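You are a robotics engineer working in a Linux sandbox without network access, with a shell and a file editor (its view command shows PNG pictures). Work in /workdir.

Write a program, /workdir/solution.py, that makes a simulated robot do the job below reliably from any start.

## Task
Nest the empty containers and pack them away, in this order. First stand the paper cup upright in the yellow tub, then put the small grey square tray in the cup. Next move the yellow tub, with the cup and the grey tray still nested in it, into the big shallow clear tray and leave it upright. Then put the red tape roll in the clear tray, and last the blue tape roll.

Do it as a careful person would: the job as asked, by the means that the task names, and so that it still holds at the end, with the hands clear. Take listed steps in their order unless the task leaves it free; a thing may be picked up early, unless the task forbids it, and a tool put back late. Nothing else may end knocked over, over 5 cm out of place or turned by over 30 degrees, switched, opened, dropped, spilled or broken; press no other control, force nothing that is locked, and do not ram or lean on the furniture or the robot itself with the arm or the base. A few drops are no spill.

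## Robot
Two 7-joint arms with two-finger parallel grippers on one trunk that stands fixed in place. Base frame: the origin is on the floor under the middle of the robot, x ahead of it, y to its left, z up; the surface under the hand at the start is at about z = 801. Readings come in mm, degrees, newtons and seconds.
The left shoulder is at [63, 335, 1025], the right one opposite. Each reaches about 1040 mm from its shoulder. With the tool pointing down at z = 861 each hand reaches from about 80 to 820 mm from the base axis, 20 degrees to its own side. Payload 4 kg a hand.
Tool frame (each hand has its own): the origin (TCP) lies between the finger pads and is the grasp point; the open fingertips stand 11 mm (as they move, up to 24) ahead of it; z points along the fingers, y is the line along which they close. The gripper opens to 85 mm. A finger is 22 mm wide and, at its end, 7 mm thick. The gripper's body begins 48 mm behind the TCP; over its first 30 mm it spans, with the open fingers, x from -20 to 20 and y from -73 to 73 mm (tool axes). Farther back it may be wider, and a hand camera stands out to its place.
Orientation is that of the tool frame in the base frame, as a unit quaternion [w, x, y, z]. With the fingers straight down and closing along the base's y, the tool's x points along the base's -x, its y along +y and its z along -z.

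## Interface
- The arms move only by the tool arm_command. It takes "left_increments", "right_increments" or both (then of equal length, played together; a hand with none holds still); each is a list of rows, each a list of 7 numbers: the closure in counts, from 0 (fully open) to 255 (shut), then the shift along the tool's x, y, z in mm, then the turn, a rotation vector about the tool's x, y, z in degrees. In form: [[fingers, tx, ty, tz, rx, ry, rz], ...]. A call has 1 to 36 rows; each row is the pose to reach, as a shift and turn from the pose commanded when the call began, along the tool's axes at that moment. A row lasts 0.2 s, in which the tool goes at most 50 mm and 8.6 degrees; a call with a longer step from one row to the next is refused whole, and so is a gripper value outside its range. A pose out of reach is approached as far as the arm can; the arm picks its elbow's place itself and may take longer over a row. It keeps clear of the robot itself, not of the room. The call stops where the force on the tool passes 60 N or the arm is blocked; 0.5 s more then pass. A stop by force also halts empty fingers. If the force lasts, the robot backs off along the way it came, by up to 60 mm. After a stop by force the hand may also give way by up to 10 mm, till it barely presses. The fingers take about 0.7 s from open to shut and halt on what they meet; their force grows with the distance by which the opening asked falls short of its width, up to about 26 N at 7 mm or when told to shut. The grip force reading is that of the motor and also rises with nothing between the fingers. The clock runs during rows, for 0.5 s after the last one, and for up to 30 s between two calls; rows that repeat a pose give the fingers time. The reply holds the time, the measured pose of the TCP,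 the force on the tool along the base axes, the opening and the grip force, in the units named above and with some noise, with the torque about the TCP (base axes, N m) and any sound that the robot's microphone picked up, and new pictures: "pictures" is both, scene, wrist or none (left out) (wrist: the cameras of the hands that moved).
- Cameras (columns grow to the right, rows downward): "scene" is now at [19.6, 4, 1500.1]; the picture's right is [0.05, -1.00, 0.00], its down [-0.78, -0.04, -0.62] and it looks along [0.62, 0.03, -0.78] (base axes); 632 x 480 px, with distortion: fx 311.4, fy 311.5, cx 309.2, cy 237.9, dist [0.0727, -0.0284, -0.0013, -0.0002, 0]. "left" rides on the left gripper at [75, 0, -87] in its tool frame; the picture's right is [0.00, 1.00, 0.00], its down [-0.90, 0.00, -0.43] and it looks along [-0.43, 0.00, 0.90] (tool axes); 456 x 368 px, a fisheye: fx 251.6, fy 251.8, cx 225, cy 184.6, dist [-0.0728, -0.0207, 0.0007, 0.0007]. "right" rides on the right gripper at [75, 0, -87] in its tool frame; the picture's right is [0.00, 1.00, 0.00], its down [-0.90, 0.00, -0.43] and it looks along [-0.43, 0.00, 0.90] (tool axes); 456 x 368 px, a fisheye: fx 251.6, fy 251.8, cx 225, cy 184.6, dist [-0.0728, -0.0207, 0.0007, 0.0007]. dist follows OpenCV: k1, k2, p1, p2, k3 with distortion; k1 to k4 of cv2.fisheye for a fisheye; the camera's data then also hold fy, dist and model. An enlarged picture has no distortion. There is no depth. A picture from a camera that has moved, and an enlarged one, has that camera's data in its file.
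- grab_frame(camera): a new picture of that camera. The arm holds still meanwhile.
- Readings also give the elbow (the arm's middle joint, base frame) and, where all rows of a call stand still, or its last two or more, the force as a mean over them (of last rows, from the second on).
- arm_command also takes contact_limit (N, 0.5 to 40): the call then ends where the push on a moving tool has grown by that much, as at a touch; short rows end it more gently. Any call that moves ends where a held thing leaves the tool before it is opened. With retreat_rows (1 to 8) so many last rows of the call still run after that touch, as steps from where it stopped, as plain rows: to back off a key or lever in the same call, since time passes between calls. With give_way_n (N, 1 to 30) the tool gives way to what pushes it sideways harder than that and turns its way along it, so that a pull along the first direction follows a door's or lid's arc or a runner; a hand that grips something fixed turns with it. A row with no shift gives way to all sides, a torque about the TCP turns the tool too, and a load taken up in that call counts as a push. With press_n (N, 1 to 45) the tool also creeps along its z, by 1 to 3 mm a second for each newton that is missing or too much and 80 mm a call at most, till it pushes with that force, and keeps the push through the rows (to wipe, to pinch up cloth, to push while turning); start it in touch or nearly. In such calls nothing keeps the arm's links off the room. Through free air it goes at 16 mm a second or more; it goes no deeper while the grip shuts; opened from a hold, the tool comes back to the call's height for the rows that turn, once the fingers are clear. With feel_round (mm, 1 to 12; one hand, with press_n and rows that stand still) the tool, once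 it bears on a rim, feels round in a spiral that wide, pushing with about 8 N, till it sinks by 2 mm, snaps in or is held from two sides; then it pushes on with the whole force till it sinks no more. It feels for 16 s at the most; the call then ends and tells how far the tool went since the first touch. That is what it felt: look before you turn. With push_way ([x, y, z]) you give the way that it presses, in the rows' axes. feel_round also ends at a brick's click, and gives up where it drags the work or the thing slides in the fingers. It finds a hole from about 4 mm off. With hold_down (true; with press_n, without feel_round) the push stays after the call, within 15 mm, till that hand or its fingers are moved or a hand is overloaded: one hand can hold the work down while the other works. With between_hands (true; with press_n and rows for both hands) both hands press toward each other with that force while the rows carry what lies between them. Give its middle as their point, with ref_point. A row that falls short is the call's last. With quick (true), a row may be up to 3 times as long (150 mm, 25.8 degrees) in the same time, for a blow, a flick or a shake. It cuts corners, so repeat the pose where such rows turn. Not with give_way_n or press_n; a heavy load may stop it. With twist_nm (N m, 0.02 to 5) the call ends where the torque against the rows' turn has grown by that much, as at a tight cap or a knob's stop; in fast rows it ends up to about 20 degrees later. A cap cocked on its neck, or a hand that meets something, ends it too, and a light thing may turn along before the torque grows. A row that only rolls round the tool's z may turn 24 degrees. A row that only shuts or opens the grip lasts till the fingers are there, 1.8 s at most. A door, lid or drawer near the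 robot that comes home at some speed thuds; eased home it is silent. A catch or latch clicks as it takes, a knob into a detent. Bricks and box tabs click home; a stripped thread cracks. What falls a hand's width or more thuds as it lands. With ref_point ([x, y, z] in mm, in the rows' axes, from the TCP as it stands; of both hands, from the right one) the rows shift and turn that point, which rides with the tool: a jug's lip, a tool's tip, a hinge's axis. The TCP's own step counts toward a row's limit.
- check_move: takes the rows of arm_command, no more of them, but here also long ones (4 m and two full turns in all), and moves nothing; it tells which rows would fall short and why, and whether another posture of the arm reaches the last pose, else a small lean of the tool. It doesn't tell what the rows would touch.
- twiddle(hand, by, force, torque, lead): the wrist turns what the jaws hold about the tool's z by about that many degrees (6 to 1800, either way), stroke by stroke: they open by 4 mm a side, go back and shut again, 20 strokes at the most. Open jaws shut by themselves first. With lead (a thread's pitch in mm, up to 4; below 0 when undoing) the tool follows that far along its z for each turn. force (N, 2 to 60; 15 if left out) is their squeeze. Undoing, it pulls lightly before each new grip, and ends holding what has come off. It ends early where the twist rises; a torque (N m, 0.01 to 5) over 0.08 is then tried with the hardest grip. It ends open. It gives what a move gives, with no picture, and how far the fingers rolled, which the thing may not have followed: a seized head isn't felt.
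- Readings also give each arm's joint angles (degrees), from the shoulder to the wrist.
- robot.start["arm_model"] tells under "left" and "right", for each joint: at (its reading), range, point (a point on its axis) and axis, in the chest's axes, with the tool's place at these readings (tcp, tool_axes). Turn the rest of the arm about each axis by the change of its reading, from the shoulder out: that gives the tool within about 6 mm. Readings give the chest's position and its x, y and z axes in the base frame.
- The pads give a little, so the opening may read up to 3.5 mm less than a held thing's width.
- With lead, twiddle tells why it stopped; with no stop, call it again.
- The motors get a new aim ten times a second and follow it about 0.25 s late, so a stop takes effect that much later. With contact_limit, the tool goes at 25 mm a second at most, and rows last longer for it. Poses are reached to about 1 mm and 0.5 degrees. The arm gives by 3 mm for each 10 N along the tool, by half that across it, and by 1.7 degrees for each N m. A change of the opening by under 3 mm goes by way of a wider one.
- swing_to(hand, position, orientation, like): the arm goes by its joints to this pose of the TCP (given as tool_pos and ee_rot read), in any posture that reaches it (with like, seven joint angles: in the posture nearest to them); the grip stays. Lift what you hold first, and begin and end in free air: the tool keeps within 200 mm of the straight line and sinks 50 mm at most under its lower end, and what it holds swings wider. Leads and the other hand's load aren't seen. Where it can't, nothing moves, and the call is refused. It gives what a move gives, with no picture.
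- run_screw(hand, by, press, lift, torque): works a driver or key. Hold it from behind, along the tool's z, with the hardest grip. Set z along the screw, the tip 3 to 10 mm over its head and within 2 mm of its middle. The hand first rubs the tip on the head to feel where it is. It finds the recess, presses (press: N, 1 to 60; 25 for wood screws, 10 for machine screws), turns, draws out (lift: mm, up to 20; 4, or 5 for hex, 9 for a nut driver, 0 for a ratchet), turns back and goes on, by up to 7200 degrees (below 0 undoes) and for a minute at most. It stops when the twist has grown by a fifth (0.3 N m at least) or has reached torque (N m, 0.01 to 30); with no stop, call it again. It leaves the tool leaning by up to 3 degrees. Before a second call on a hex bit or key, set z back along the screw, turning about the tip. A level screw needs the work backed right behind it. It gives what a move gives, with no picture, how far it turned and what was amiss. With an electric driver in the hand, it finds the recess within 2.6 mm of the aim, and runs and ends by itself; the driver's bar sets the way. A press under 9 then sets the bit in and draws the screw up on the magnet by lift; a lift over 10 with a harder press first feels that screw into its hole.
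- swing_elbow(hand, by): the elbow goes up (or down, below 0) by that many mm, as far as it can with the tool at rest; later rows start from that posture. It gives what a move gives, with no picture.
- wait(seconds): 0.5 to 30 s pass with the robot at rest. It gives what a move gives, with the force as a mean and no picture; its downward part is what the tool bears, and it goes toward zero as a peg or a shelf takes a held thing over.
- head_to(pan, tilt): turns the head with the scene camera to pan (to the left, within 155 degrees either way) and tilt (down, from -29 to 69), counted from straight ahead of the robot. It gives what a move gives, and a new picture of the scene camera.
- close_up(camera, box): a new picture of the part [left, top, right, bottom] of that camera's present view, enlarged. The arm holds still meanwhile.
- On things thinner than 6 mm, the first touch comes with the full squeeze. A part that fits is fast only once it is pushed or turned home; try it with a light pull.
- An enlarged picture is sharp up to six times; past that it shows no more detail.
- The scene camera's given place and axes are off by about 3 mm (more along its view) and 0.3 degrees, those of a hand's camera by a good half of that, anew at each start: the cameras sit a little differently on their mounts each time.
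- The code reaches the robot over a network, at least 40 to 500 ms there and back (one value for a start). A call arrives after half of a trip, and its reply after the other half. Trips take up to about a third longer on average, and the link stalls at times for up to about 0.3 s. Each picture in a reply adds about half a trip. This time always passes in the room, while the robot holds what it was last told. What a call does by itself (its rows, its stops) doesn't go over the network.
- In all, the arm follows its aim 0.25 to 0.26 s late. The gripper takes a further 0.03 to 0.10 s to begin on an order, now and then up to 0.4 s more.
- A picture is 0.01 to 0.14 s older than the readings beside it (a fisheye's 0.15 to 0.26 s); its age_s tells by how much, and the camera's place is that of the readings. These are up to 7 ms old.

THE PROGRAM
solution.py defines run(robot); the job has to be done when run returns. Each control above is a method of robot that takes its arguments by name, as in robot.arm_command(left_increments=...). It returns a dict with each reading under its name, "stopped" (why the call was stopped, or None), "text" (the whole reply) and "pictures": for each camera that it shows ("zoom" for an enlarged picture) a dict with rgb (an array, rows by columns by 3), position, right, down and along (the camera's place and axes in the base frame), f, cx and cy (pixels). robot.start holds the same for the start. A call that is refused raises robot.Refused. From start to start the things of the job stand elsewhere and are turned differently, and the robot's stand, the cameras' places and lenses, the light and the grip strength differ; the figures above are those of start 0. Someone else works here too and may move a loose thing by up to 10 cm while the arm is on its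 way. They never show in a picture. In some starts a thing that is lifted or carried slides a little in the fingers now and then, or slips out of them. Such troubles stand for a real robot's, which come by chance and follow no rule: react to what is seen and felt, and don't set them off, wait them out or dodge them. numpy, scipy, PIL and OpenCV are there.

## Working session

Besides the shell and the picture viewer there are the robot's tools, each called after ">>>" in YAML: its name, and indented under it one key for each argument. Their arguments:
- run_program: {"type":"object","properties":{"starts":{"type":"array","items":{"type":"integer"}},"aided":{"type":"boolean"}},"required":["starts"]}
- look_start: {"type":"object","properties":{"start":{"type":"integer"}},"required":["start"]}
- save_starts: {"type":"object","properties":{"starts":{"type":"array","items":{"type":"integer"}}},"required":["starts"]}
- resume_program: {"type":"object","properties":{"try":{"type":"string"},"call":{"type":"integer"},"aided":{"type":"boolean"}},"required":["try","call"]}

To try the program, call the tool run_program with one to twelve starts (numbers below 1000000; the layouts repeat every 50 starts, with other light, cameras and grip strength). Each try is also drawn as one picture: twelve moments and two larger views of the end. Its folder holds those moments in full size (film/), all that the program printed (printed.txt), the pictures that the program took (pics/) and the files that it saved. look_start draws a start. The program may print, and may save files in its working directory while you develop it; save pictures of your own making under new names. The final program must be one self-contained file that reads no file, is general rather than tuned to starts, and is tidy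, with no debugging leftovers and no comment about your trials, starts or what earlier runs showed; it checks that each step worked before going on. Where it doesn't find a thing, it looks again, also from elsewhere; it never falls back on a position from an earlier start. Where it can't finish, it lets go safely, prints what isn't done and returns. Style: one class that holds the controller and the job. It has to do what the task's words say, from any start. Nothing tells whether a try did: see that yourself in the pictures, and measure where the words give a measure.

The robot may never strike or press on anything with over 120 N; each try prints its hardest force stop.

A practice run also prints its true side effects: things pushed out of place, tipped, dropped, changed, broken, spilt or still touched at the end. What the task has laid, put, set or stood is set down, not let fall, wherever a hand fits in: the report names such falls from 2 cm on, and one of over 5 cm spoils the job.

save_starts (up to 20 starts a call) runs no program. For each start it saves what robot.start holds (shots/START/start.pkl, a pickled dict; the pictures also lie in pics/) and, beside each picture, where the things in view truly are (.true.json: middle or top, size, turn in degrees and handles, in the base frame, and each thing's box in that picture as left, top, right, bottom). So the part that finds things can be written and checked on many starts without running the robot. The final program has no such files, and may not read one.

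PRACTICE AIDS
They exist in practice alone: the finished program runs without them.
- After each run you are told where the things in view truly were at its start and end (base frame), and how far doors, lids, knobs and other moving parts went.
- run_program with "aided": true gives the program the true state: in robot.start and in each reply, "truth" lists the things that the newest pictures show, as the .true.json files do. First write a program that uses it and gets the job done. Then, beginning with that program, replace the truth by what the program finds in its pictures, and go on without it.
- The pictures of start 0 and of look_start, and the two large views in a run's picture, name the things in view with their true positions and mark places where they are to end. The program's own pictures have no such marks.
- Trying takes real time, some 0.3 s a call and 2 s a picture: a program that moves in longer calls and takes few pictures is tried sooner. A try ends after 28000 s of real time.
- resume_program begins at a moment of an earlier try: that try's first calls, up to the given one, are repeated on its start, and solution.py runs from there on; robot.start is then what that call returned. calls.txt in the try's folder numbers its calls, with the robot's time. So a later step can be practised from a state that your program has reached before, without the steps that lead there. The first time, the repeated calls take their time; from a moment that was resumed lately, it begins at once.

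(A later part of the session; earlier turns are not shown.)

```bash
cd /workdir; ls runs | tail -15; wc -l solution.py; md5sum solution.py; ls runs/025_start21
```

```text
024_start312
024_start313
024_start314
024_start315
024_start316
025_start20
025_start21
025_start22
025_start23
025_start24
025_start25
025_start26
025_start27
025_start28
025_start29
1157 solution.py
18e3c14602621b201e5f336ec1d14e38  solution.py
calls.txt
film
film.png
pics
printed.txt
solution.py
```

View /workdir/runs/025_start21/film.png

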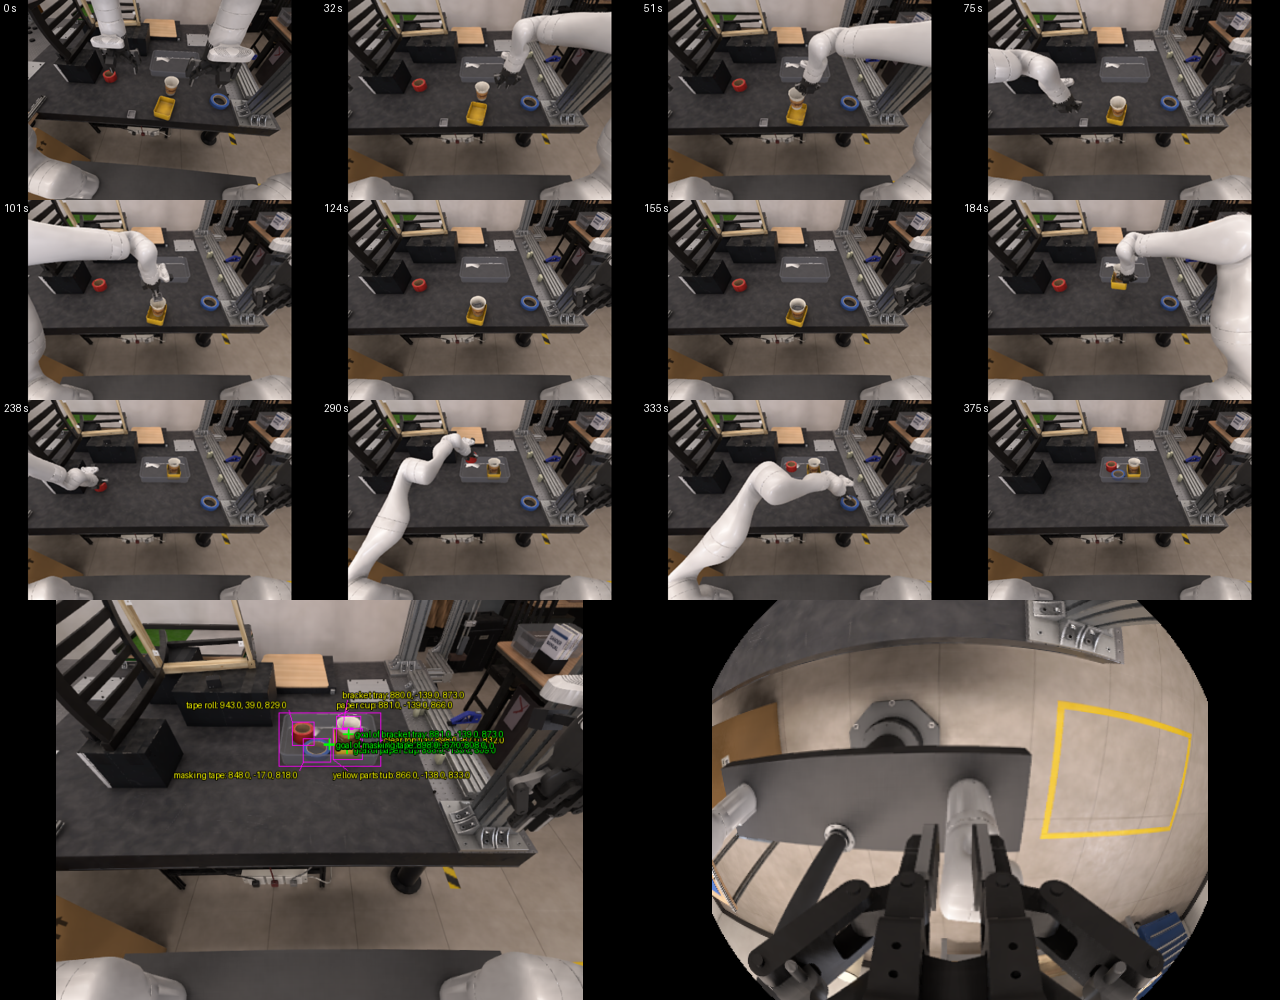

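>>> run_program:
  starts: [30,31,32,33,34,35,36,37,38,39]

```text
start 30: the program ran to its end; ended at 272 s after 175 calls; force stops 0; side effects: none; picture: runs/026_start30/film.png
truly, at the start (base frame, mm): paper cup middle [605.0, -224.0, 858.0], turned 86.0 degrees; count tub top [490.0, 82.0, 805.0], turned 83.0 degrees; bracket tray middle [451.0, 273.0, 809.0], turned 39.0 degrees; yellow parts tub middle [490.0, 82.0, 829.0], turned 83.0 degrees; tub tray top [841.0, -18.0, 805.0], turned -175.0 degrees; tape roll middle [764.0, 215.0, 825.0], turned 122.0 degrees; clear top tray middle [841.0, -18.0, 832.0], turned -175.0 degrees; masking tape middle [404.0, -261.0, 814.0], turned -86.0 degrees
truly, at the end (base frame, mm): paper cup middle [897.0, -40.0, 866.0], turned 63.0 degrees; count tub top [879.0, -44.0, 809.0], turned 19.0 degrees; bracket tray middle [897.0, -40.0, 871.0], turned 38.0 degrees; yellow parts tub middle [879.0, -44.0, 833.0], turned 19.0 degrees; tub tray top [841.0, -18.0, 805.0], turned -175.0 degrees; tape roll middle [776.0, 44.0, 829.0], turned 109.0 degrees; clear top tray middle [841.0, -18.0, 832.0], turned -175.0 degrees; masking tape middle [740.0, -78.0, 818.0], turned -44.0 degrees

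start 31: the program ran to its end; ended at 331 s after 201 calls; force stops 0; side effects: none; picture: runs/026_start31/film.png
truly, at the start (base frame, mm): paper cup middle [423.0, -52.0, 858.0], turned -55.0 degrees; count tub top [589.0, -19.0, 805.0], turned -32.0 degrees; bracket tray middle [543.0, 269.0, 809.0], turned -108.0 degrees; yellow parts tub middle [589.0, -19.0, 829.0], turned -32.0 degrees; tub tray top [945.0, -143.0, 805.0], turned 38.0 degrees; tape roll middle [761.0, 392.0, 825.0], turned -85.0 degrees; clear top tray middle [945.0, -143.0, 832.0], turned 38.0 degrees; masking tape middle [452.0, -226.0, 814.0], turned 79.0 degrees
truly, at the end (base frame, mm): paper cup middle [980.0, -76.0, 866.0], turned -108.0 degrees; count tub top [982.0, -91.0, 809.0], turned -81.0 degrees; bracket tray middle [980.0, -76.0, 871.0], turned -133.0 degrees; yellow parts tub middle [982.0, -91.0, 833.0], turned -81.0 degrees; tub tray top [945.0, -143.0, 805.0], turned 38.0 degrees; tape roll middle [813.0, -164.0, 829.0], turned -128.0 degrees; clear top tray middle [945.0, -143.0, 832.0], turned 38.0 degrees; masking tape middle [894.0, -250.0, 818.0], turned 100.0 degrees

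start 32: the program ran to its end; ended at 399 s after 255 calls; force stops 0; side effects: none; picture: runs/026_start32/film.png
truly, at the start (base frame, mm): paper cup middle [454.0, -235.0, 858.0], turned -71.0 degrees; count tub top [552.0, 103.0, 805.0], turned -168.0 degrees; bracket tray middle [593.0, 277.0, 809.0], turned -15.0 degrees; yellow parts tub middle [552.0, 103.0, 829.0], turned -168.0 degrees; tub tray top [997.0, -59.0, 805.0], turned 86.0 degrees; tape roll middle [846.0, 275.0, 825.0], turned 30.0 degrees; clear top tray middle [997.0, -59.0, 832.0], turned 86.0 degrees; masking tape middle [438.0, -74.0, 814.0], turned 9.0 degrees; long spacer block middle [586.0, -436.0, 825.0], turned -90.0 degrees
truly, at the end (base frame, mm): paper cup middle [1044.0, -56.0, 866.0], turned 45.0 degrees; yellow parts tub middle [1037.0, -75.0, 833.0], turned -78.0 degrees; tub tray top [997.0, -59.0, 805.0], turned 86.0 degrees; tape roll middle [954.0, 51.0, 829.0], turned 15.0 degrees; clear top tray middle [997.0, -59.0, 832.0], turned 86.0 degrees; masking tape middle [935.0, -161.0, 818.0], turned 12.0 degrees
Looking again: the grey tray is not where it was.

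start 33: the program ran to its end; ended at 375 s after 186 calls; force stops 0; side effects: none; picture: runs/026_start33/film.png
truly, at the start (base frame, mm): paper cup middle [387.0, -219.0, 858.0], turned -127.0 degrees; count tub top [399.0, -12.0, 805.0], turned -59.0 degrees; bracket tray middle [550.0, 112.0, 809.0], turned -139.0 degrees; yellow parts tub middle [399.0, -12.0, 829.0], turned -59.0 degrees; tub tray top [853.0, -72.0, 805.0], turned 20.0 degrees; tape roll middle [852.0, 349.0, 825.0], turned -76.0 degrees; clear top tray middle [853.0, -72.0, 832.0], turned 20.0 degrees; masking tape middle [547.0, -334.0, 814.0], turned -84.0 degrees
truly, at the end (base frame, mm): paper cup middle [894.0, -53.0, 866.0], turned -159.0 degrees; bracket tray middle [894.0, -53.0, 874.0], turned -121.0 degrees; yellow parts tub middle [896.0, -75.0, 833.0], turned -85.0 degrees; tub tray top [853.0, -72.0, 805.0], turned 20.0 degrees; tape roll middle [776.0, -31.0, 829.0], turned -89.0 degrees; clear top tray middle [853.0, -72.0, 832.0], turned 20.0 degrees; masking tape middle [770.0, -157.0, 818.0], turned -48.0 degrees; short stop block middle [635.0, 688.0, 980.0], turned -110.0 degrees
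Looking again: the paper cup is not where it was.

start 34: the program ran to its end; ended at 332 s after 206 calls; force stops 0; side effects: none; picture: runs/026_start34/film.png
truly, at the start (base frame, mm): paper cup middle [378.0, -169.0, 858.0], turned 52.0 degrees; count tub top [353.0, 53.0, 805.0], turned -110.0 degrees; bracket tray middle [537.0, -9.0, 809.0], turned 120.0 degrees; yellow parts tub middle [353.0, 53.0, 829.0], turned -110.0 degrees; tub tray top [879.0, 56.0, 805.0], turned -179.0 degrees; tape roll middle [852.0, 370.0, 825.0], turned -121.0 degrees; clear top tray middle [879.0, 56.0, 832.0], turned -179.0 degrees; masking tape middle [557.0, -281.0, 814.0], turned 160.0 degrees; long spacer block middle [584.0, -436.0, 825.0], turned -90.0 degrees
truly, at the end (base frame, mm): paper cup middle [802.0, -12.0, 866.0], turned 10.0 degrees; count tub top [786.0, -11.0, 809.0], turned -178.0 degrees; bracket tray middle [802.0, -12.0, 872.0], turned 110.0 degrees; yellow parts tub middle [786.0, -11.0, 833.0], turned -178.0 degrees; tub tray top [879.0, 56.0, 805.0], turned -179.0 degrees; tape roll middle [761.0, 117.0, 829.0], turned -127.0 degrees; clear top tray middle [879.0, 56.0, 832.0], turned -179.0 degrees; masking tape middle [930.0, 52.0, 818.0], turned -174.0 degrees
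Looking again: the blue tape roll slipped out of the fingers.

start 35: the program ran to its end; ended at 344 s after 202 calls; force stops 0; side effects: none; picture: runs/026_start35/film.png
truly, at the start (base frame, mm): paper cup middle [530.0, -39.0, 858.0], turned -84.0 degrees; count tub top [402.0, -51.0, 805.0], turned -3.0 degrees; bracket tray middle [447.0, 309.0, 809.0], turned 157.0 degrees; yellow parts tub middle [402.0, -51.0, 829.0], turned -3.0 degrees; tub tray top [875.0, -128.0, 805.0], turned 20.0 degrees; tape roll middle [598.0, 254.0, 825.0], turned -51.0 degrees; clear top tray middle [875.0, -128.0, 832.0], turned 20.0 degrees; masking tape middle [528.0, -348.0, 814.0], turned 85.0 degrees
truly, at the end (base frame, mm): paper cup middle [949.0, -160.0, 866.0], turned -61.0 degrees; count tub top [929.0, -166.0, 809.0], turned 20.0 degrees; bracket tray middle [949.0, -160.0, 873.0], turned 179.0 degrees; yellow parts tub middle [929.0, -166.0, 833.0], turned 20.0 degrees; tape roll middle [813.0, -94.0, 829.0], turned -90.0 degrees; clear top tray middle [875.0, -128.0, 832.0], turned 20.0 degrees; masking tape middle [795.0, -215.0, 818.0], turned 122.0 degrees; short stop block middle [635.0, 688.0, 980.0], turned -110.0 degrees
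Looking again: the blue tape roll slipped out of the fingers.

start 36: the program ran to its end; ended at 338 s after 193 calls; force stops 0; side effects: none; picture: runs/026_start36/film.png
truly, at the start (base frame, mm): paper cup middle [526.0, -122.0, 858.0], turned -56.0 degrees; count tub top [531.0, 85.0, 805.0], turned -169.0 degrees; bracket tray middle [658.0, -35.0, 809.0], turned 78.0 degrees; yellow parts tub middle [531.0, 85.0, 829.0], turned -169.0 degrees; tub tray top [869.0, -160.0, 805.0], turned -100.0 degrees; tape roll middle [770.0, 231.0, 825.0], turned -88.0 degrees; clear top tray middle [869.0, -160.0, 832.0], turned -100.0 degrees; masking tape middle [473.0, -308.0, 814.0], turned -158.0 degrees
truly, at the end (base frame, mm): paper cup middle [887.0, -70.0, 866.0], turned -58.0 degrees; count tub top [866.0, -73.0, 809.0], turned -175.0 degrees; bracket tray middle [887.0, -71.0, 872.0], turned 17.0 degrees; yellow parts tub middle [866.0, -73.0, 833.0], turned -175.0 degrees; tub tray top [869.0, -160.0, 805.0], turned -100.0 degrees; tape roll middle [914.0, -203.0, 829.0], turned -122.0 degrees; clear top tray middle [869.0, -160.0, 832.0], turned -100.0 degrees; masking tape middle [800.0, -255.0, 818.0], turned -160.0 degrees
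Looking again: the grey tray is not where it was.

start 37: the program ran to its end; ended at 373 s after 240 calls; force stops 0; side effects: none; picture: runs/026_start37/film.png
truly, at the start (base frame, mm): paper cup middle [410.0, -198.0, 858.0], turned 74.0 degrees; count tub top [433.0, 7.0, 805.0], turned 164.0 degrees; bracket tray middle [436.0, 196.0, 809.0], turned -36.0 degrees; yellow parts tub middle [433.0, 7.0, 829.0], turned 164.0 degrees; tub tray top [987.0, -75.0, 805.0], turned -106.0 degrees; tape roll middle [895.0, 478.0, 825.0], turned -96.0 degrees; clear top tray middle [987.0, -75.0, 832.0], turned -106.0 degrees; masking tape middle [606.0, -305.0, 814.0], turned 19.0 degrees; long spacer block middle [595.0, -436.0, 825.0], turned -90.0 degrees
truly, at the end (base frame, mm): paper cup middle [1034.0, -59.0, 866.0], turned 5.0 degrees; bracket tray middle [1035.0, -59.0, 873.0], turned -81.0 degrees; yellow parts tub middle [1032.0, -75.0, 833.0], turned 88.0 degrees; tub tray top [987.0, -75.0, 805.0], turned -106.0 degrees; tape roll middle [960.0, 59.0, 829.0], turned -119.0 degrees; clear top tray middle [987.0, -75.0, 832.0], turned -106.0 degrees; masking tape middle [918.0, -164.0, 818.0], turned 9.0 degrees

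start 38: the program ran to its end; ended at 463 s after 291 calls; force stops 0; side effects: none; picture: runs/026_start38/film.png
truly, at the start (base frame, mm): paper cup middle [395.0, -130.0, 858.0], turned -62.0 degrees; count tub top [482.0, 72.0, 805.0], turned -61.0 degrees; bracket tray middle [343.0, 136.0, 809.0], turned -83.0 degrees; yellow parts tub middle [482.0, 72.0, 829.0], turned -61.0 degrees; tub tray top [938.0, 30.0, 805.0], turned 178.0 degrees; tape roll middle [668.0, 493.0, 825.0], turned 170.0 degrees; clear top tray middle [938.0, 30.0, 832.0], turned 178.0 degrees; masking tape middle [428.0, -288.0, 814.0], turned -140.0 degrees
truly, at the end (base frame, mm): paper cup middle [985.0, 71.0, 866.0], turned 2.0 degrees; bracket tray middle [985.0, 70.0, 872.0], turned 57.0 degrees; yellow parts tub middle [977.0, 69.0, 833.0], turned -17.0 degrees; tub tray top [938.0, 30.0, 805.0], turned 178.0 degrees; tape roll middle [831.0, 85.0, 829.0], turned 122.0 degrees; clear top tray middle [938.0, 30.0, 832.0], turned 178.0 degrees; masking tape middle [890.0, -24.0, 818.0], turned -131.0 degrees
Looking again: the fingers did not get round the wall of the grey tray.
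Looking again: the yellow tub slipped out of the fingers.
Looking again: the blue tape roll slipped out of the fingers.

start 39: the program ran to its end; ended at 355 s after 209 calls; force stops 0; side effects: none; picture: runs/026_start39/film.png
truly, at the start (base frame, mm): paper cup middle [372.0, -135.0, 858.0], turned 17.0 degrees; count tub top [490.0, 83.0, 805.0], turned 177.0 degrees; bracket tray middle [353.0, 253.0, 809.0], turned -162.0 degrees; yellow parts tub middle [490.0, 83.0, 829.0], turned 177.0 degrees; tub tray top [915.0, -89.0, 805.0], turned -44.0 degrees; tape roll middle [586.0, 380.0, 825.0], turned 36.0 degrees; clear top tray middle [915.0, -89.0, 832.0], turned -44.0 degrees; masking tape middle [378.0, -273.0, 814.0], turned -172.0 degrees; long spacer block middle [510.0, -436.0, 825.0], turned -90.0 degrees
truly, at the end (base frame, mm): paper cup middle [947.0, -178.0, 866.0], turned -26.0 degrees; count tub top [930.0, -160.0, 809.0], turned 122.0 degrees; bracket tray middle [947.0, -177.0, 873.0], turned 125.0 degrees; yellow parts tub middle [930.0, -160.0, 833.0], turned 122.0 degrees; tub tray top [915.0, -89.0, 805.0], turned -44.0 degrees; tape roll middle [908.0, -8.0, 829.0], turned 14.0 degrees; clear top tray middle [915.0, -89.0, 832.0], turned -44.0 degrees; masking tape middle [801.0, -53.0, 818.0], turned -134.0 degrees
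Looking again: the yellow tub slipped out of the fingers.
```

```bash
cd /workdir; sed -n 1,420p solution.py
```

```text
"""Nest the cup and the grey tray in the tub, then pack the tub and two tape rolls in the clear tray.

Lengths are in mm and angles in degrees. A pose is a 4 x 4 matrix in the base frame; a thing's
origin is the middle of its underside, with x along its longer side. Every thing is carried by a
pinch on its wall, and found by laying its outline on the edges in a picture.
"""
from collections import namedtuple
from contextlib import contextmanager, suppress

import cv2
import numpy as np
from numpy.linalg import inv, norm
from scipy.interpolate import interp1d
from scipy.ndimage import gaussian_filter1d
from scipy.spatial.transform import Rotation, Slerp

STEPS = {"cup": "tub", "grey": "cup", "tub": "tray", "red": "tray", "blue": "tray"}
# What to move, and into what (None is the bench), when a thing has no clear way to its place.
REMEDIES = {"cup": ("tub", None), "grey": ("tub", None), "tub": ("cup", "tub"),
            "red": ("tub", "tray"), "blue": ("red", "tray")}
PATIENCE = 18  # troubles after which the job is given up
LABELS = {"tray": "clear tray", "tub": "yellow tub", "cup": "paper cup",
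          "red": "red tape roll", "blue": "blue tape roll", "grey": "grey tray"}

# Every thing is a tube with rounded corners: half length, half width, corner radius, height,
# wall thickness, how much narrower it is at the foot, and the height of its floor.
Shape = namedtuple("Shape", "a b corner height wall taper floor")
SHAPES = {
    "tray": Shape(190, 135, 29, 62, 10, 12, 4),
    "tub": Shape(65, 50, 10, 55, 3, 0.5, 4),
    "cup": Shape(45, 45, 45, 112, 3.3, 14.7, 8),
    "red": Shape(45, 45, 45, 48, 14, 0, 0),
    "blue": Shape(56, 56, 56, 25, 18, 0, 0),
    "grey": Shape(24, 24, 2, 16, 5.5, 0.5, 3),
}
# Radius and height of the ring where a thing's colour ends: at the cup's sleeve, at a roll's core.
MARKS = {"cup": (41.5, 89), "red": (33, 48), "blue": (42, 25)}
WEDGED = 56  # height over the cup's foot at which the grey tray's underside comes to rest

# How a wall is pinched: depth of the fingertips under the rim, the opening on the way in, while
# holding and on the way out, and the leans of the hand from the thing's axis that hold well.
Pinch = namedtuple("Pinch", "bite opening holding release leans")
PINCHES = {
    "cup": Pinch(24, 36, 5, 20, (0, 15, 30, 45)),
    "grey": Pinch(10, 25, 6, 10, (0, 12, 30, 45)),
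    "tub": Pinch(21, 18, 3, 16, (15, 22, 29, 36, 43, 50, 58)),
    "red": Pinch(23, 42, 18, 31, (0, 15, 30, 40, 47, 54)),
    "blue": Pinch(18, 45, 20, 32, (0, 15, 30, 40, 47, 54)),
}
# Where its wall cannot be pinched, the grey tray is clasped from outside; the bite counts from its middle.
CLASP = Pinch(4, 70, 48, 54, range(-105, 106, 15))

# A grip is a tool pose in the thing's axes; pick and place are tool poses in the base frame.
Move = namedtuple("Move", "cost hand grip pick place")
Route = namedtuple("Route", "poses gap")
Sighting = namedtuple("Sighting", "score pose visible")
SURE, GOOD, LIKELY = 0.8, 0.72, 0.55  # scores of a sighting

TABLE = 801.0
# Boxes round the bench's fixtures: x from, x to, y from, y to and height, measured from where
# the bench's front edge meets the metal strip along its right side.
FIXTURES = [
    (50, 152, -145, -45, 1200),     # post
    (0, 200, -210, 4, 70),          # foot of the post
    (190, 1100, -240, -45, 55),     # rail
    (250, 455, 925, 1140, 165),     # near riser block
    (150, 600, 1000, 1500, 700),    # chair back on it
    (620, 905, 590, 980, 200),      # far riser block
    (640, 950, 620, 1200, 800),     # wooden frame on it
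]
FREE_TOP = np.array([920.0, 1080.0])  # the part of the bench on which things may stand

SHOULDERS = {"left": np.array([60.0, 330, 1025]), "right": np.array([60.0, -330, 1025])}
UPPER_ARM, FOREARM, HAND = 421.0, 314.0, 309.5
FINGERTIPS = 24.0  # how far the shut fingers reach beyond the TCP
# Places of elbow and wrist, the normal of the arm's plane, and the hand's angles in and out of that plane.
Posture = namedtuple("Posture", "elbow wrist left bend skew")
# Where the hands wait outside the head's view of the bench, and the joint angles for it.
PARKS = {"left": ([330, 450, 1190], [-24, -2, 0, 80, 0, 100, 24]),
         "right": ([240, -300, 1200], [9, -16, 0, 90, 0, 105, -9])}
# Spots on the bench over which a hand looks for what the head does not see.
LOOKOUTS = np.array([(520, 20), (850, 20), (760, 300), (520, 300), (520, -250), (880, -200)])
UP = np.array([0.0, 0, 1])
FORBIDDEN = 1000.0  # cost of what cannot be done
RELAY = 100.0       # cost of first moving a thing to another spot on the bench

# Edges of an open finger's pad in tool axes: start, end and the way to the darker side.
PAD_EDGES = np.array([
    [(11, 43.8, -20), (11, 43.8, 4), (0, -1, 0)],
    [(11, 49.4, -20), (11, 49.4, -4), (0, 1, 0)],
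    [(-11, 42.6, -20), (-11, 42.6, 4), (1, 0, 0)],
    [(-7, 42.6, 11), (7, 42.6, 11), (0, 0, -1)],
])


class Packer:
    """The controller and the job. A step that goes amiss raises RuntimeError and is tried anew."""

    def __init__(self, robot):
        self.robot = robot
        self.readings = robot.start
        self.mounts = {}               # place of each hand's camera in tool axes
        self.head_error = np.zeros(3)  # how far the head's sightings lie from those of the hands
        self.corner = None             # origin of FIXTURES and FREE_TOP
        self.poses = {}                # where the things are
        self.scores = {}               # how well they were last seen there
        self.cup_end = None            # the way from the tub's middle to where the cup is to stand
        self.handled = set()           # things that a hand has been at, which may thus have fallen over
        self.dropped = set()           # things that slipped out and have not been set down since
        self.clasped = set()           # things that are to be clasped rather than pinched
        self.hand = None               # the hand at work, if one is away from its park
        self.opening = 85              # the opening asked of it
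        self.load = {}                 # poses in its tool axes of what it holds, the pinched thing first
        self.troubles = 0

    # ------------------------------------------------------------------ geometry

    @staticmethod
    def frame(x=0.0, y=0.0, z=0.0, yaw=0.0, pitch=0.0, roll=0.0):
        """A pose, or an array of poses if the arguments are arrays."""
        x, y, z, yaw, pitch, roll = np.broadcast_arrays(x, y, z, yaw, pitch, roll)
        angles = np.stack([yaw, pitch, roll], -1).reshape(-1, 3)
        pose = np.zeros(x.shape + (4, 4))
        turn = Rotation.from_euler("ZYX", angles, degrees=True).as_matrix()
        pose[..., :3, :3] = turn.reshape(x.shape + (3, 3))
        pose[..., :, 3] = np.stack([x, y, z, np.ones(x.shape)], -1)
        return pose

    @staticmethod
    def combinations(*values):
        return [grid.ravel() for grid in np.meshgrid(*values)]

    @staticmethod
    def apply(pose, points):
        """Points given in a pose's axes (or in those of many poses), in the base frame."""
        return points @ np.swapaxes(pose[..., :3, :3], -1, -2) + pose[..., None, :3, 3]

    @staticmethod
    def unit(vectors):
        return vectors / (norm(vectors, axis=-1, keepdims=True) + 1e-9)

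    @staticmethod
    def difference(pose, others):
        """How far other poses lie from a pose, seen from above, and by what angle they are turned."""
        cosine = ((pose * others)[..., :3, :3].sum((-1, -2)) - 1) / 2
        return norm((others - pose)[..., :2, 3], axis=-1), np.degrees(np.arccos(np.clip(cosine, -1, 1)))

    @staticmethod
    def rings(shape, count=48):
        """Points round a shape's rim and round its foot."""
        angle = (np.arange(count) + 0.5) * 2 * np.pi / count
        out = np.stack([np.cos(angle), np.sin(angle)], 1)
        core = np.sign(out) * (shape.a - shape.corner, shape.b - shape.corner)
        rim = np.c_[core + shape.corner * out, np.full(count, shape.height)]
        foot = np.c_[core + (shape.corner - shape.taper) * out, np.zeros(count)]
        return np.vstack([rim, foot])

    @staticmethod
    def beyond_side(shape, local):
        """How far points in a shape's own axes lie outside its rim, seen from above (negative inside)."""
        u = np.abs(local[..., 0]) - (shape.a - shape.corner)
        v = np.abs(local[..., 1]) - (shape.b - shape.corner)
        return np.hypot(np.maximum(u, 0), np.maximum(v, 0)) + np.minimum(np.maximum(u, v), 0) - shape.corner

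    def distance(self, shape, pose, points):
        """Signed distance of points from a shape; the room under an overhanging rim counts as solid."""
        local = (points - pose[:3, 3]) @ pose[:3, :3]
        side, z = self.beyond_side(shape, local), local[..., 2]
        inward = -side - shape.wall - shape.taper * np.clip(1 - z / shape.height, 0, 1)
        across = np.maximum(side, np.minimum(inward, z - shape.floor))
        above = np.maximum(z - shape.height, -z)
        return np.hypot(np.maximum(across, 0), np.maximum(above, 0)) + np.minimum(np.maximum(across, above), 0)

    def over(self, container, pose):
        """Whether a pose lies within the rim of an upright container, seen from above."""
        return (container in self.poses and self.upright(self.poses[container])
                and self.beyond_side(SHAPES[container], (inv(self.poses[container]) @ pose)[:3, 3]) < -10)

    @staticmethod
    def upright(pose):
        return pose[2, 2] > 0.95

    def stands(self, pose):
        """Whether a pose is upright and down on the bench or a floor, rather than up on a rim."""
        return self.upright(pose) and pose[2, 3] < TABLE + 22

    def nested_in(self, container):
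        """The things that are in a container as the job wants it, and those that are in them."""
        inner = [name for name, pose in self.poses.items()
                 if STEPS.get(name) == container and self.over(container, pose)]
        return inner + [innermost for name in inner for innermost in self.nested_in(name)]

    # ------------------------------------------------------------------ the robot's body

    def tool(self, hand):
        """The measured pose of a hand."""
        pose = self.frame(*self.readings[hand + "_tool_pos"])
        pose[:3, :3] = Rotation.from_quat(np.roll(self.readings[hand + "_ee_rot"], -1)).as_matrix()
        return pose

    def width(self, hand):
        return self.readings[hand + "_gripper_width"]

    @staticmethod
    def hand_balls(opening):
        """Balls (x, y, z, radius in tool axes) that fill the gripper and the wrist at an opening."""
        y = opening / 2
        tip = np.sqrt(57 ** 2 - (y - 5.5) ** 2) - 32.5
        quarter = np.vstack([
            np.linspace((7.5, y + 3.5, tip - 3.5, 3.7), (7.5, y + 3.5, tip - 34, 3.7), 4),
            np.linspace((7, y + 26.5, tip - 49, 7), (7, 57.5 + y / 5, -64.5, 7), 4),
            np.linspace((7, y + 8, tip - 44, 6.5), (14, 13, -76, 9), 4),
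            [(5, 42, -82, 14), (12, 4, -83, 12)]])
        half = np.vstack([
            quarter, quarter * (-1, 1, 1, 1),
            np.linspace((0, y + 6.5, tip - 13, 7.5), (0, y + 6.5, tip - 35, 7.5), 3),
            [(60, 27, -152, 22), (-45, 8, -96, 17), (-45, 8, -109, 17)]])
        middle = [(0, 0, -122, 41), (0, 0, -165, 42), (0, 0, -210, 42), (0, 0, -260, 47),
                  (81, 0, -99, 22), (52, 0, -115, 20)]
        return np.vstack([half, half * (1, -1, 1, 1), middle])

    def posture(self, hand, tools):
        """How an arm stands for tool poses, with its elbow as high as it goes."""
        fingers = tools[..., :3, 2]
        wrist = tools[..., :3, 3] - HAND * fingers
        span = norm(wrist - SHOULDERS[hand], axis=-1, keepdims=True)
        out = (wrist - SHOULDERS[hand]) / span
        left = self.unit(np.cross(UP, out))
        along = (UPPER_ARM ** 2 - FOREARM ** 2 + span ** 2) / (2 * span)
        rise = np.sqrt(np.maximum(UPPER_ARM ** 2 - along ** 2, 0))
        elbow = SHOULDERS[hand] + along * out + rise * np.cross(out, left)
        bend = np.arctan2((np.cross(wrist - elbow, fingers) * left).sum(-1), ((wrist - elbow) * fingers).sum(-1))
        return Posture(elbow, wrist, left, np.degrees(bend), np.degrees(np.arcsin((fingers * left).sum(-1))))

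    def body(self, hand, tools, opening, load):
        """Centres and radii of balls that fill an arm and what it carries, for tool poses.

        A hand that points aside may swing the elbow the other way, the farther the straighter the
        wrist is, so both places are filled.
        """
        carried = []
        for name, pose in load.items():
            rings = self.rings(SHAPES[name], 12)
            points = np.vstack([rings, (rings + np.roll(rings, 1, axis=0))[::3] / 2])
            carried.append(np.c_[self.apply(pose, points), np.ones(len(points))])
        balls = np.vstack([self.hand_balls(opening), *carried])
        elbow, wrist, left, bend, skew = self.posture(hand, tools)
        swung = elbow - left * np.clip(skew * np.interp(bend, (-15, 10), (14, 5.5)), -260, 260)[..., None]
        arm = np.stack([wrist, (wrist + elbow) / 2, elbow, (wrist + swung) / 2, swung,
                        0.8 * swung + 0.2 * SHOULDERS[hand], 0.6 * swung + 0.4 * SHOULDERS[hand]], -2)
        return np.concatenate([self.apply(tools, balls[:, :3]), arm], -2), np.r_[balls[:, 3], np.full(7, 58.0)]

    # ------------------------------------------------------------------ vision

    @staticmethod
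    def project(picture, points):
        """Pixel coordinates of base frame points; far off the picture for those out of view."""
        axes = np.array([picture["right"], picture["down"], picture["along"]])
        x, y, z = np.moveaxis((points - picture["position"]) @ axes.T, -1, 0)
        k = picture.get("dist", np.zeros(5))
        radius = np.hypot(x, y) + 1e-9
        angle = np.arctan2(radius, z)
        if picture.get("model") == "fisheye":
            gain = angle * np.polyval([*k[::-1], 1], angle ** 2) / radius
            x, y = x * gain, y * gain
        else:
            x, y = x / np.maximum(z, 1), y / np.maximum(z, 1)
            r2 = x * x + y * y
            gain = np.polyval([k[4], k[1], k[0], 1], r2)
            x, y = (x * gain + 2 * k[2] * x * y + k[3] * (r2 + 2 * x * x),
                    y * gain + 2 * k[3] * x * y + k[2] * (r2 + 2 * y * y))
        pixels = np.stack([picture["cx"] + picture["f"] * x,
                           picture["cy"] + picture.get("fy", picture["f"]) * y], -1)
        return np.where(angle[..., None] < np.radians(60), pixels, -1e4)

    def colours(self, picture, points):
        """The colours that a picture shows at a 2D array of points, and which of them are in view."""
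        pixels = self.project(picture, points).astype(np.float32)
        image = picture["rgb"].astype(np.float32)
        in_view = ((pixels > 1) & (pixels < np.array(image.shape[1::-1]) - 2)).all(-1)
        return cv2.remap(image, pixels, None, cv2.INTER_LINEAR, borderMode=cv2.BORDER_REPLICATE), in_view

    @staticmethod
    def likeness(name, rgb):
        """A measure of colour that is higher on the named thing than round it, and the scale for it."""
        red, green, blue = np.moveaxis(rgb, -1, 0)
        level = np.maximum(np.maximum(red, green), blue) + 20
        if name == "tub":
            return np.maximum(np.minimum(red, 2.5 * green - red) - blue - 0.15 * level, 0), level
        if name == "red":
            return np.maximum(red - green - np.abs(green - blue) - 0.05 * level, 0), level
        if name == "blue":
            return np.maximum(blue - red - 0.12 * level, 0), level
        if name == "grey":
            return np.maximum(blue - np.maximum(np.ptp(rgb, axis=-1) - 0.2 * level, 0), 0), level
        light = np.minimum(red, blue) if name == "cup" else blue
        return light, light + 20

    def silhouette(self, shape, pose, eye, count):
        """Points along a shape's silhouette as seen from eye, and the direction along it at each."""
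        corners = self.apply(pose, self.rings(shape))
        rays = self.unit(corners - eye)
        ahead = self.unit(rays.mean(0))
        side = self.unit(np.cross(ahead, rays[0]))
        flat = rays @ np.array([side, np.cross(ahead, side)]).T / np.maximum(rays @ ahead, 0.02)[:, None]
        hull = cv2.convexHull(flat.astype(np.float32), returnPoints=False)[:, 0]
        hull = np.append(hull, hull[0])
        length = np.append(0, np.cumsum(norm(np.diff(rays[hull], axis=0), axis=1)))
        at = np.interp((np.arange(count) + 0.5) / count, length / length[-1], np.arange(len(hull)))
        edge = at.astype(int)
        along = corners[hull[edge + 1]] - corners[hull[edge]]
        return corners[hull[edge]] + (at - edge)[:, None] * along, along

    def mark(self, name, pose, eye, count):
        """Points along the part of a thing's ring that faces eye, and the direction along it at each."""
        (radius, height), axis = MARKS[name], pose[:3, 2]
        out = (pose @ self.frame(yaw=np.arange(count) * 360 / count))[:, :3, 0]
        points = pose[:3, 3] + radius * out + height * axis
        if name != "cup" and axis @ (eye - points[0]) < 0:  # a roll shows its other face
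            points, axis = points - height * axis, -axis
        facing = (self.unit(eye - points) * (out if name == "cup" else axis)).sum(1) > 0.3
        return points[facing], np.cross(out[facing], axis if name == "cup" else -axis)

    def outline(self, name, pose, eye, count):
        """Points where a thing's colour ends as seen from eye, and the outward direction at each."""
        if name == "pads":
            start, end, darker = np.concatenate([PAD_EDGES, PAD_EDGES * (1, -1, 1)]).transpose(1, 0, 2)
            points = self.apply(pose, np.linspace(start, end, count // len(start)))
            outward = self.unit(np.cross((end - start) @ pose[:3, :3].T, points - eye))
            outward *= np.sign((outward * (darker @ pose[:3, :3].T)).sum(-1, keepdims=True))
            return points.reshape(-1, 3), outward.reshape(-1, 3)
        lines = [self.silhouette(SHAPES[name], pose, eye, count)]
        if name in MARKS:
            lines.append(self.mark(name, pose, eye, count // 2))
        points, along = map(np.concatenate, zip(*lines))
        return points, self.unit(np.cross(along, points - eye))

    def top_view(self, picture, low, high, step):
        """The picture laid out on the table's plane (rows along x, columns along y), and its valid part."""
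        x, y = np.mgrid[low[0]:high[0]:step, low[1]:high[1]:step]
        rgb, in_view = self.colours(picture, np.stack([x, y, np.full(x.shape, TABLE)], -1))
        return rgb, cv2.erode(in_view.astype(np.uint8), np.ones((5, 5))) > 0

    def search(self, name, picture, low, high, rests):
        """Poses that a thing may have, the likeliest first: resting poses, shifted over a part of the table."""
        step = 4.0 if name == "tray" else 2.5
        eye = picture["position"]
        origin = np.array(low) - 250.0
        rgb, valid = self.top_view(picture, origin, np.array(high) + 350.0, step)
        image, level = (cv2.GaussianBlur(part, (0, 0), 1.0) for part in self.likeness(name, rgb))
        slope_x, slope_y = np.gradient(-image) / level
        strength = np.minimum(np.hypot(slope_x, slope_y) / 0.06, 1) * valid
        way = np.arctan2(slope_y, slope_x)
        edges = np.array([cv2.dilate(strength * np.maximum(np.cos(way - k * np.pi / 12), 0) ** 6, None)
                          for k in range(24)])
        shifts = np.arange(-120, 120, 2 * step)
        found = []
        for middle in np.mgrid[low[0]:high[0]:240, low[1]:high[1]:240].reshape(2, -1).T + 120:
            for rest in self.frame(*middle) @ rests:
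                points, outward = self.outline(name, rest, eye, 40)
                scale = ((eye[2] - TABLE) / np.maximum(eye[2] - points[:, 2], 20))[:, None, None]
                cells = (eye[:2] + scale * (points[:, None, :2] + shifts[:, None] - eye[:2]) - origin) / step
                cells = np.clip(np.rint(cells).astype(int), 0, np.array(image.shape) - 1)
                bins = np.rint(np.arctan2(outward[:, 1], outward[:, 0]) * 12 / np.pi).astype(int) % 24
                rows = (bins[:, None] * image.shape[0] + cells[..., 0]) * image.shape[1]
                score = edges.take(rows[:, :, None] + cells[:, None, :, 1]).mean(0)
                score *= np.outer(middle[0] + shifts < high[0], middle[1] + shifts < high[1])
                i, j = np.unravel_index(score.argmax(), score.shape)
                found.append((score[i, j], self.frame(shifts[i], shifts[j]) @ rest))
        return [pose for _, pose in sorted(found, key=lambda entry: -entry[0])]

    def hidden(self, name, eye, points):
        """Which points of a thing's outline the arms or the other things hide from eye."""
        covered = np.zeros(len(points), bool)
        if name == "pads":
            return covered
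        rays, lengths = self.unit(eye - points)[:, None], norm(eye - points, axis=1)[:, None]
        for hand in SHOULDERS:
            centres, radii = self.body(hand, self.tool(hand), self.width(hand), {})
            along = ((centres - points[:, None]) * rays).sum(-1)
            miss = norm(points[:, None] + along[..., None] * rays - centres, axis=-1)
            covered |= ((miss < radii + 4) & (along > 0) & (along < lengths - radii - 20)).any(1)
        sight = points[:, None] + np.minimum(np.arange(5, 200, 3), lengths)[..., None] * rays
        for shape, pose in self.things([name]):
            covered |= (self.distance(shape, pose, sight) < 1.5).any(1)
        return covered

    def edges(self, name, pose, picture, span):
        """Points of a thing's outline and, for each: the outward direction, how far out the nearest
        fitting edge in the picture lies, the weight of that edge, and whether the point can be seen.
        """
        eye = picture["position"]
        points, outward = self.outline(name, pose, eye, 90)
        blur = max(np.median(norm(points - eye, axis=1)) / picture["f"], span / 10, 0.5)
        offsets = np.arange(-span - 3 * blur, span + 3 * blur, blur / 2)
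        rgb, in_view = self.colours(picture, points[:, None] + offsets[:, None] * outward[:, None])
        value, level = self.likeness(name, rgb)
        fall = -6 * gaussian_filter1d(value, 2, axis=1, order=1, mode="nearest")
        before, here, after = fall[:, :-2], fall[:, 1:-1], fall[:, 2:]
        contrast = here / level[:, 1:-1]
        merit = np.tanh(contrast / 0.25) * np.exp(-(offsets[1:-1] / span) ** 2) * (here > before) * (here >= after)
        pick = np.arange(len(points)), merit.argmax(1)
        before, here, after = before[pick], here[pick], after[pick]
        part = np.clip((after - before) / np.maximum(4 * here - 2 * before - 2 * after, 1e-6), -1, 1)
        seen = in_view.all(1) & ~self.hidden(name, eye, points)
        weight = np.clip(contrast[pick] / 0.08 - 0.5, 0, 1) * seen * (merit[pick] > 0)
        return points, outward, offsets[1:-1][pick[1]] + part * blur / 2, weight, seen

    def fit(self, name, pose, picture, leeway, pivot=None, span=10.0, riders=()):
        """Move a pose until the outlines of the thing and of its riders lie on the picture's edges.

        leeway holds how far it may shift along and turn about the axes of pivot. The score is the
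        share of the visible outline that lies on an edge, and less if little is visible.
        """
        pivot = self.frame(*pose[:3, 3]) if pivot is None else pivot
        leeway = np.r_[leeway[:3], np.radians(leeway[3:])]
        start, moved = inv(pivot) @ pose, np.zeros(6)
        parts = {name: np.eye(4), **{rider: inv(self.poses[name]) @ self.poses[rider] for rider in riders}}
        slack = norm(pose[:3, 3] - picture["position"]) / picture["f"] + {"tray": 3.0, "pads": 0.5}.get(name, 1.5)
        for reach in np.geomspace(span, 2 * slack, 5):
```

```bash
cd /workdir; ls runs/026_start32/pics | tail -40; ls runs/026_start32/film; cat runs/026_start32/printed.txt
```

```text
225_left.json
225_left.png
230_left.json
230_left.png
237_left.json
237_left.png
241_left.json
241_left.png
250_scene.json
250_scene.png
251_zoom.json
251_zoom.png
252_zoom.json
252_zoom.png
253_zoom.json
253_zoom.png
254_zoom.json
254_zoom.png
255_zoom.json
255_zoom.png
259_right.json
259_right.png
264_right.json
264_right.png
271_right.json
271_right.png
275_right.json
275_right.png
284_scene.json
284_scene.png
285_zoom.json
285_zoom.png
286_zoom.json
286_zoom.png
287_zoom.json
287_zoom.png
288_zoom.json
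288_zoom.png
289_zoom.json
289_zoom.png
00_0s.png
01_25s.png
02_53s.png
03_70s.png
04_91s.png
05_123s.png
06_151s.png
07_188s.png
08_235s.png
09_290s.png
10_342s.png
11_399s.png
Looking again: the grey tray is not where it was.
```

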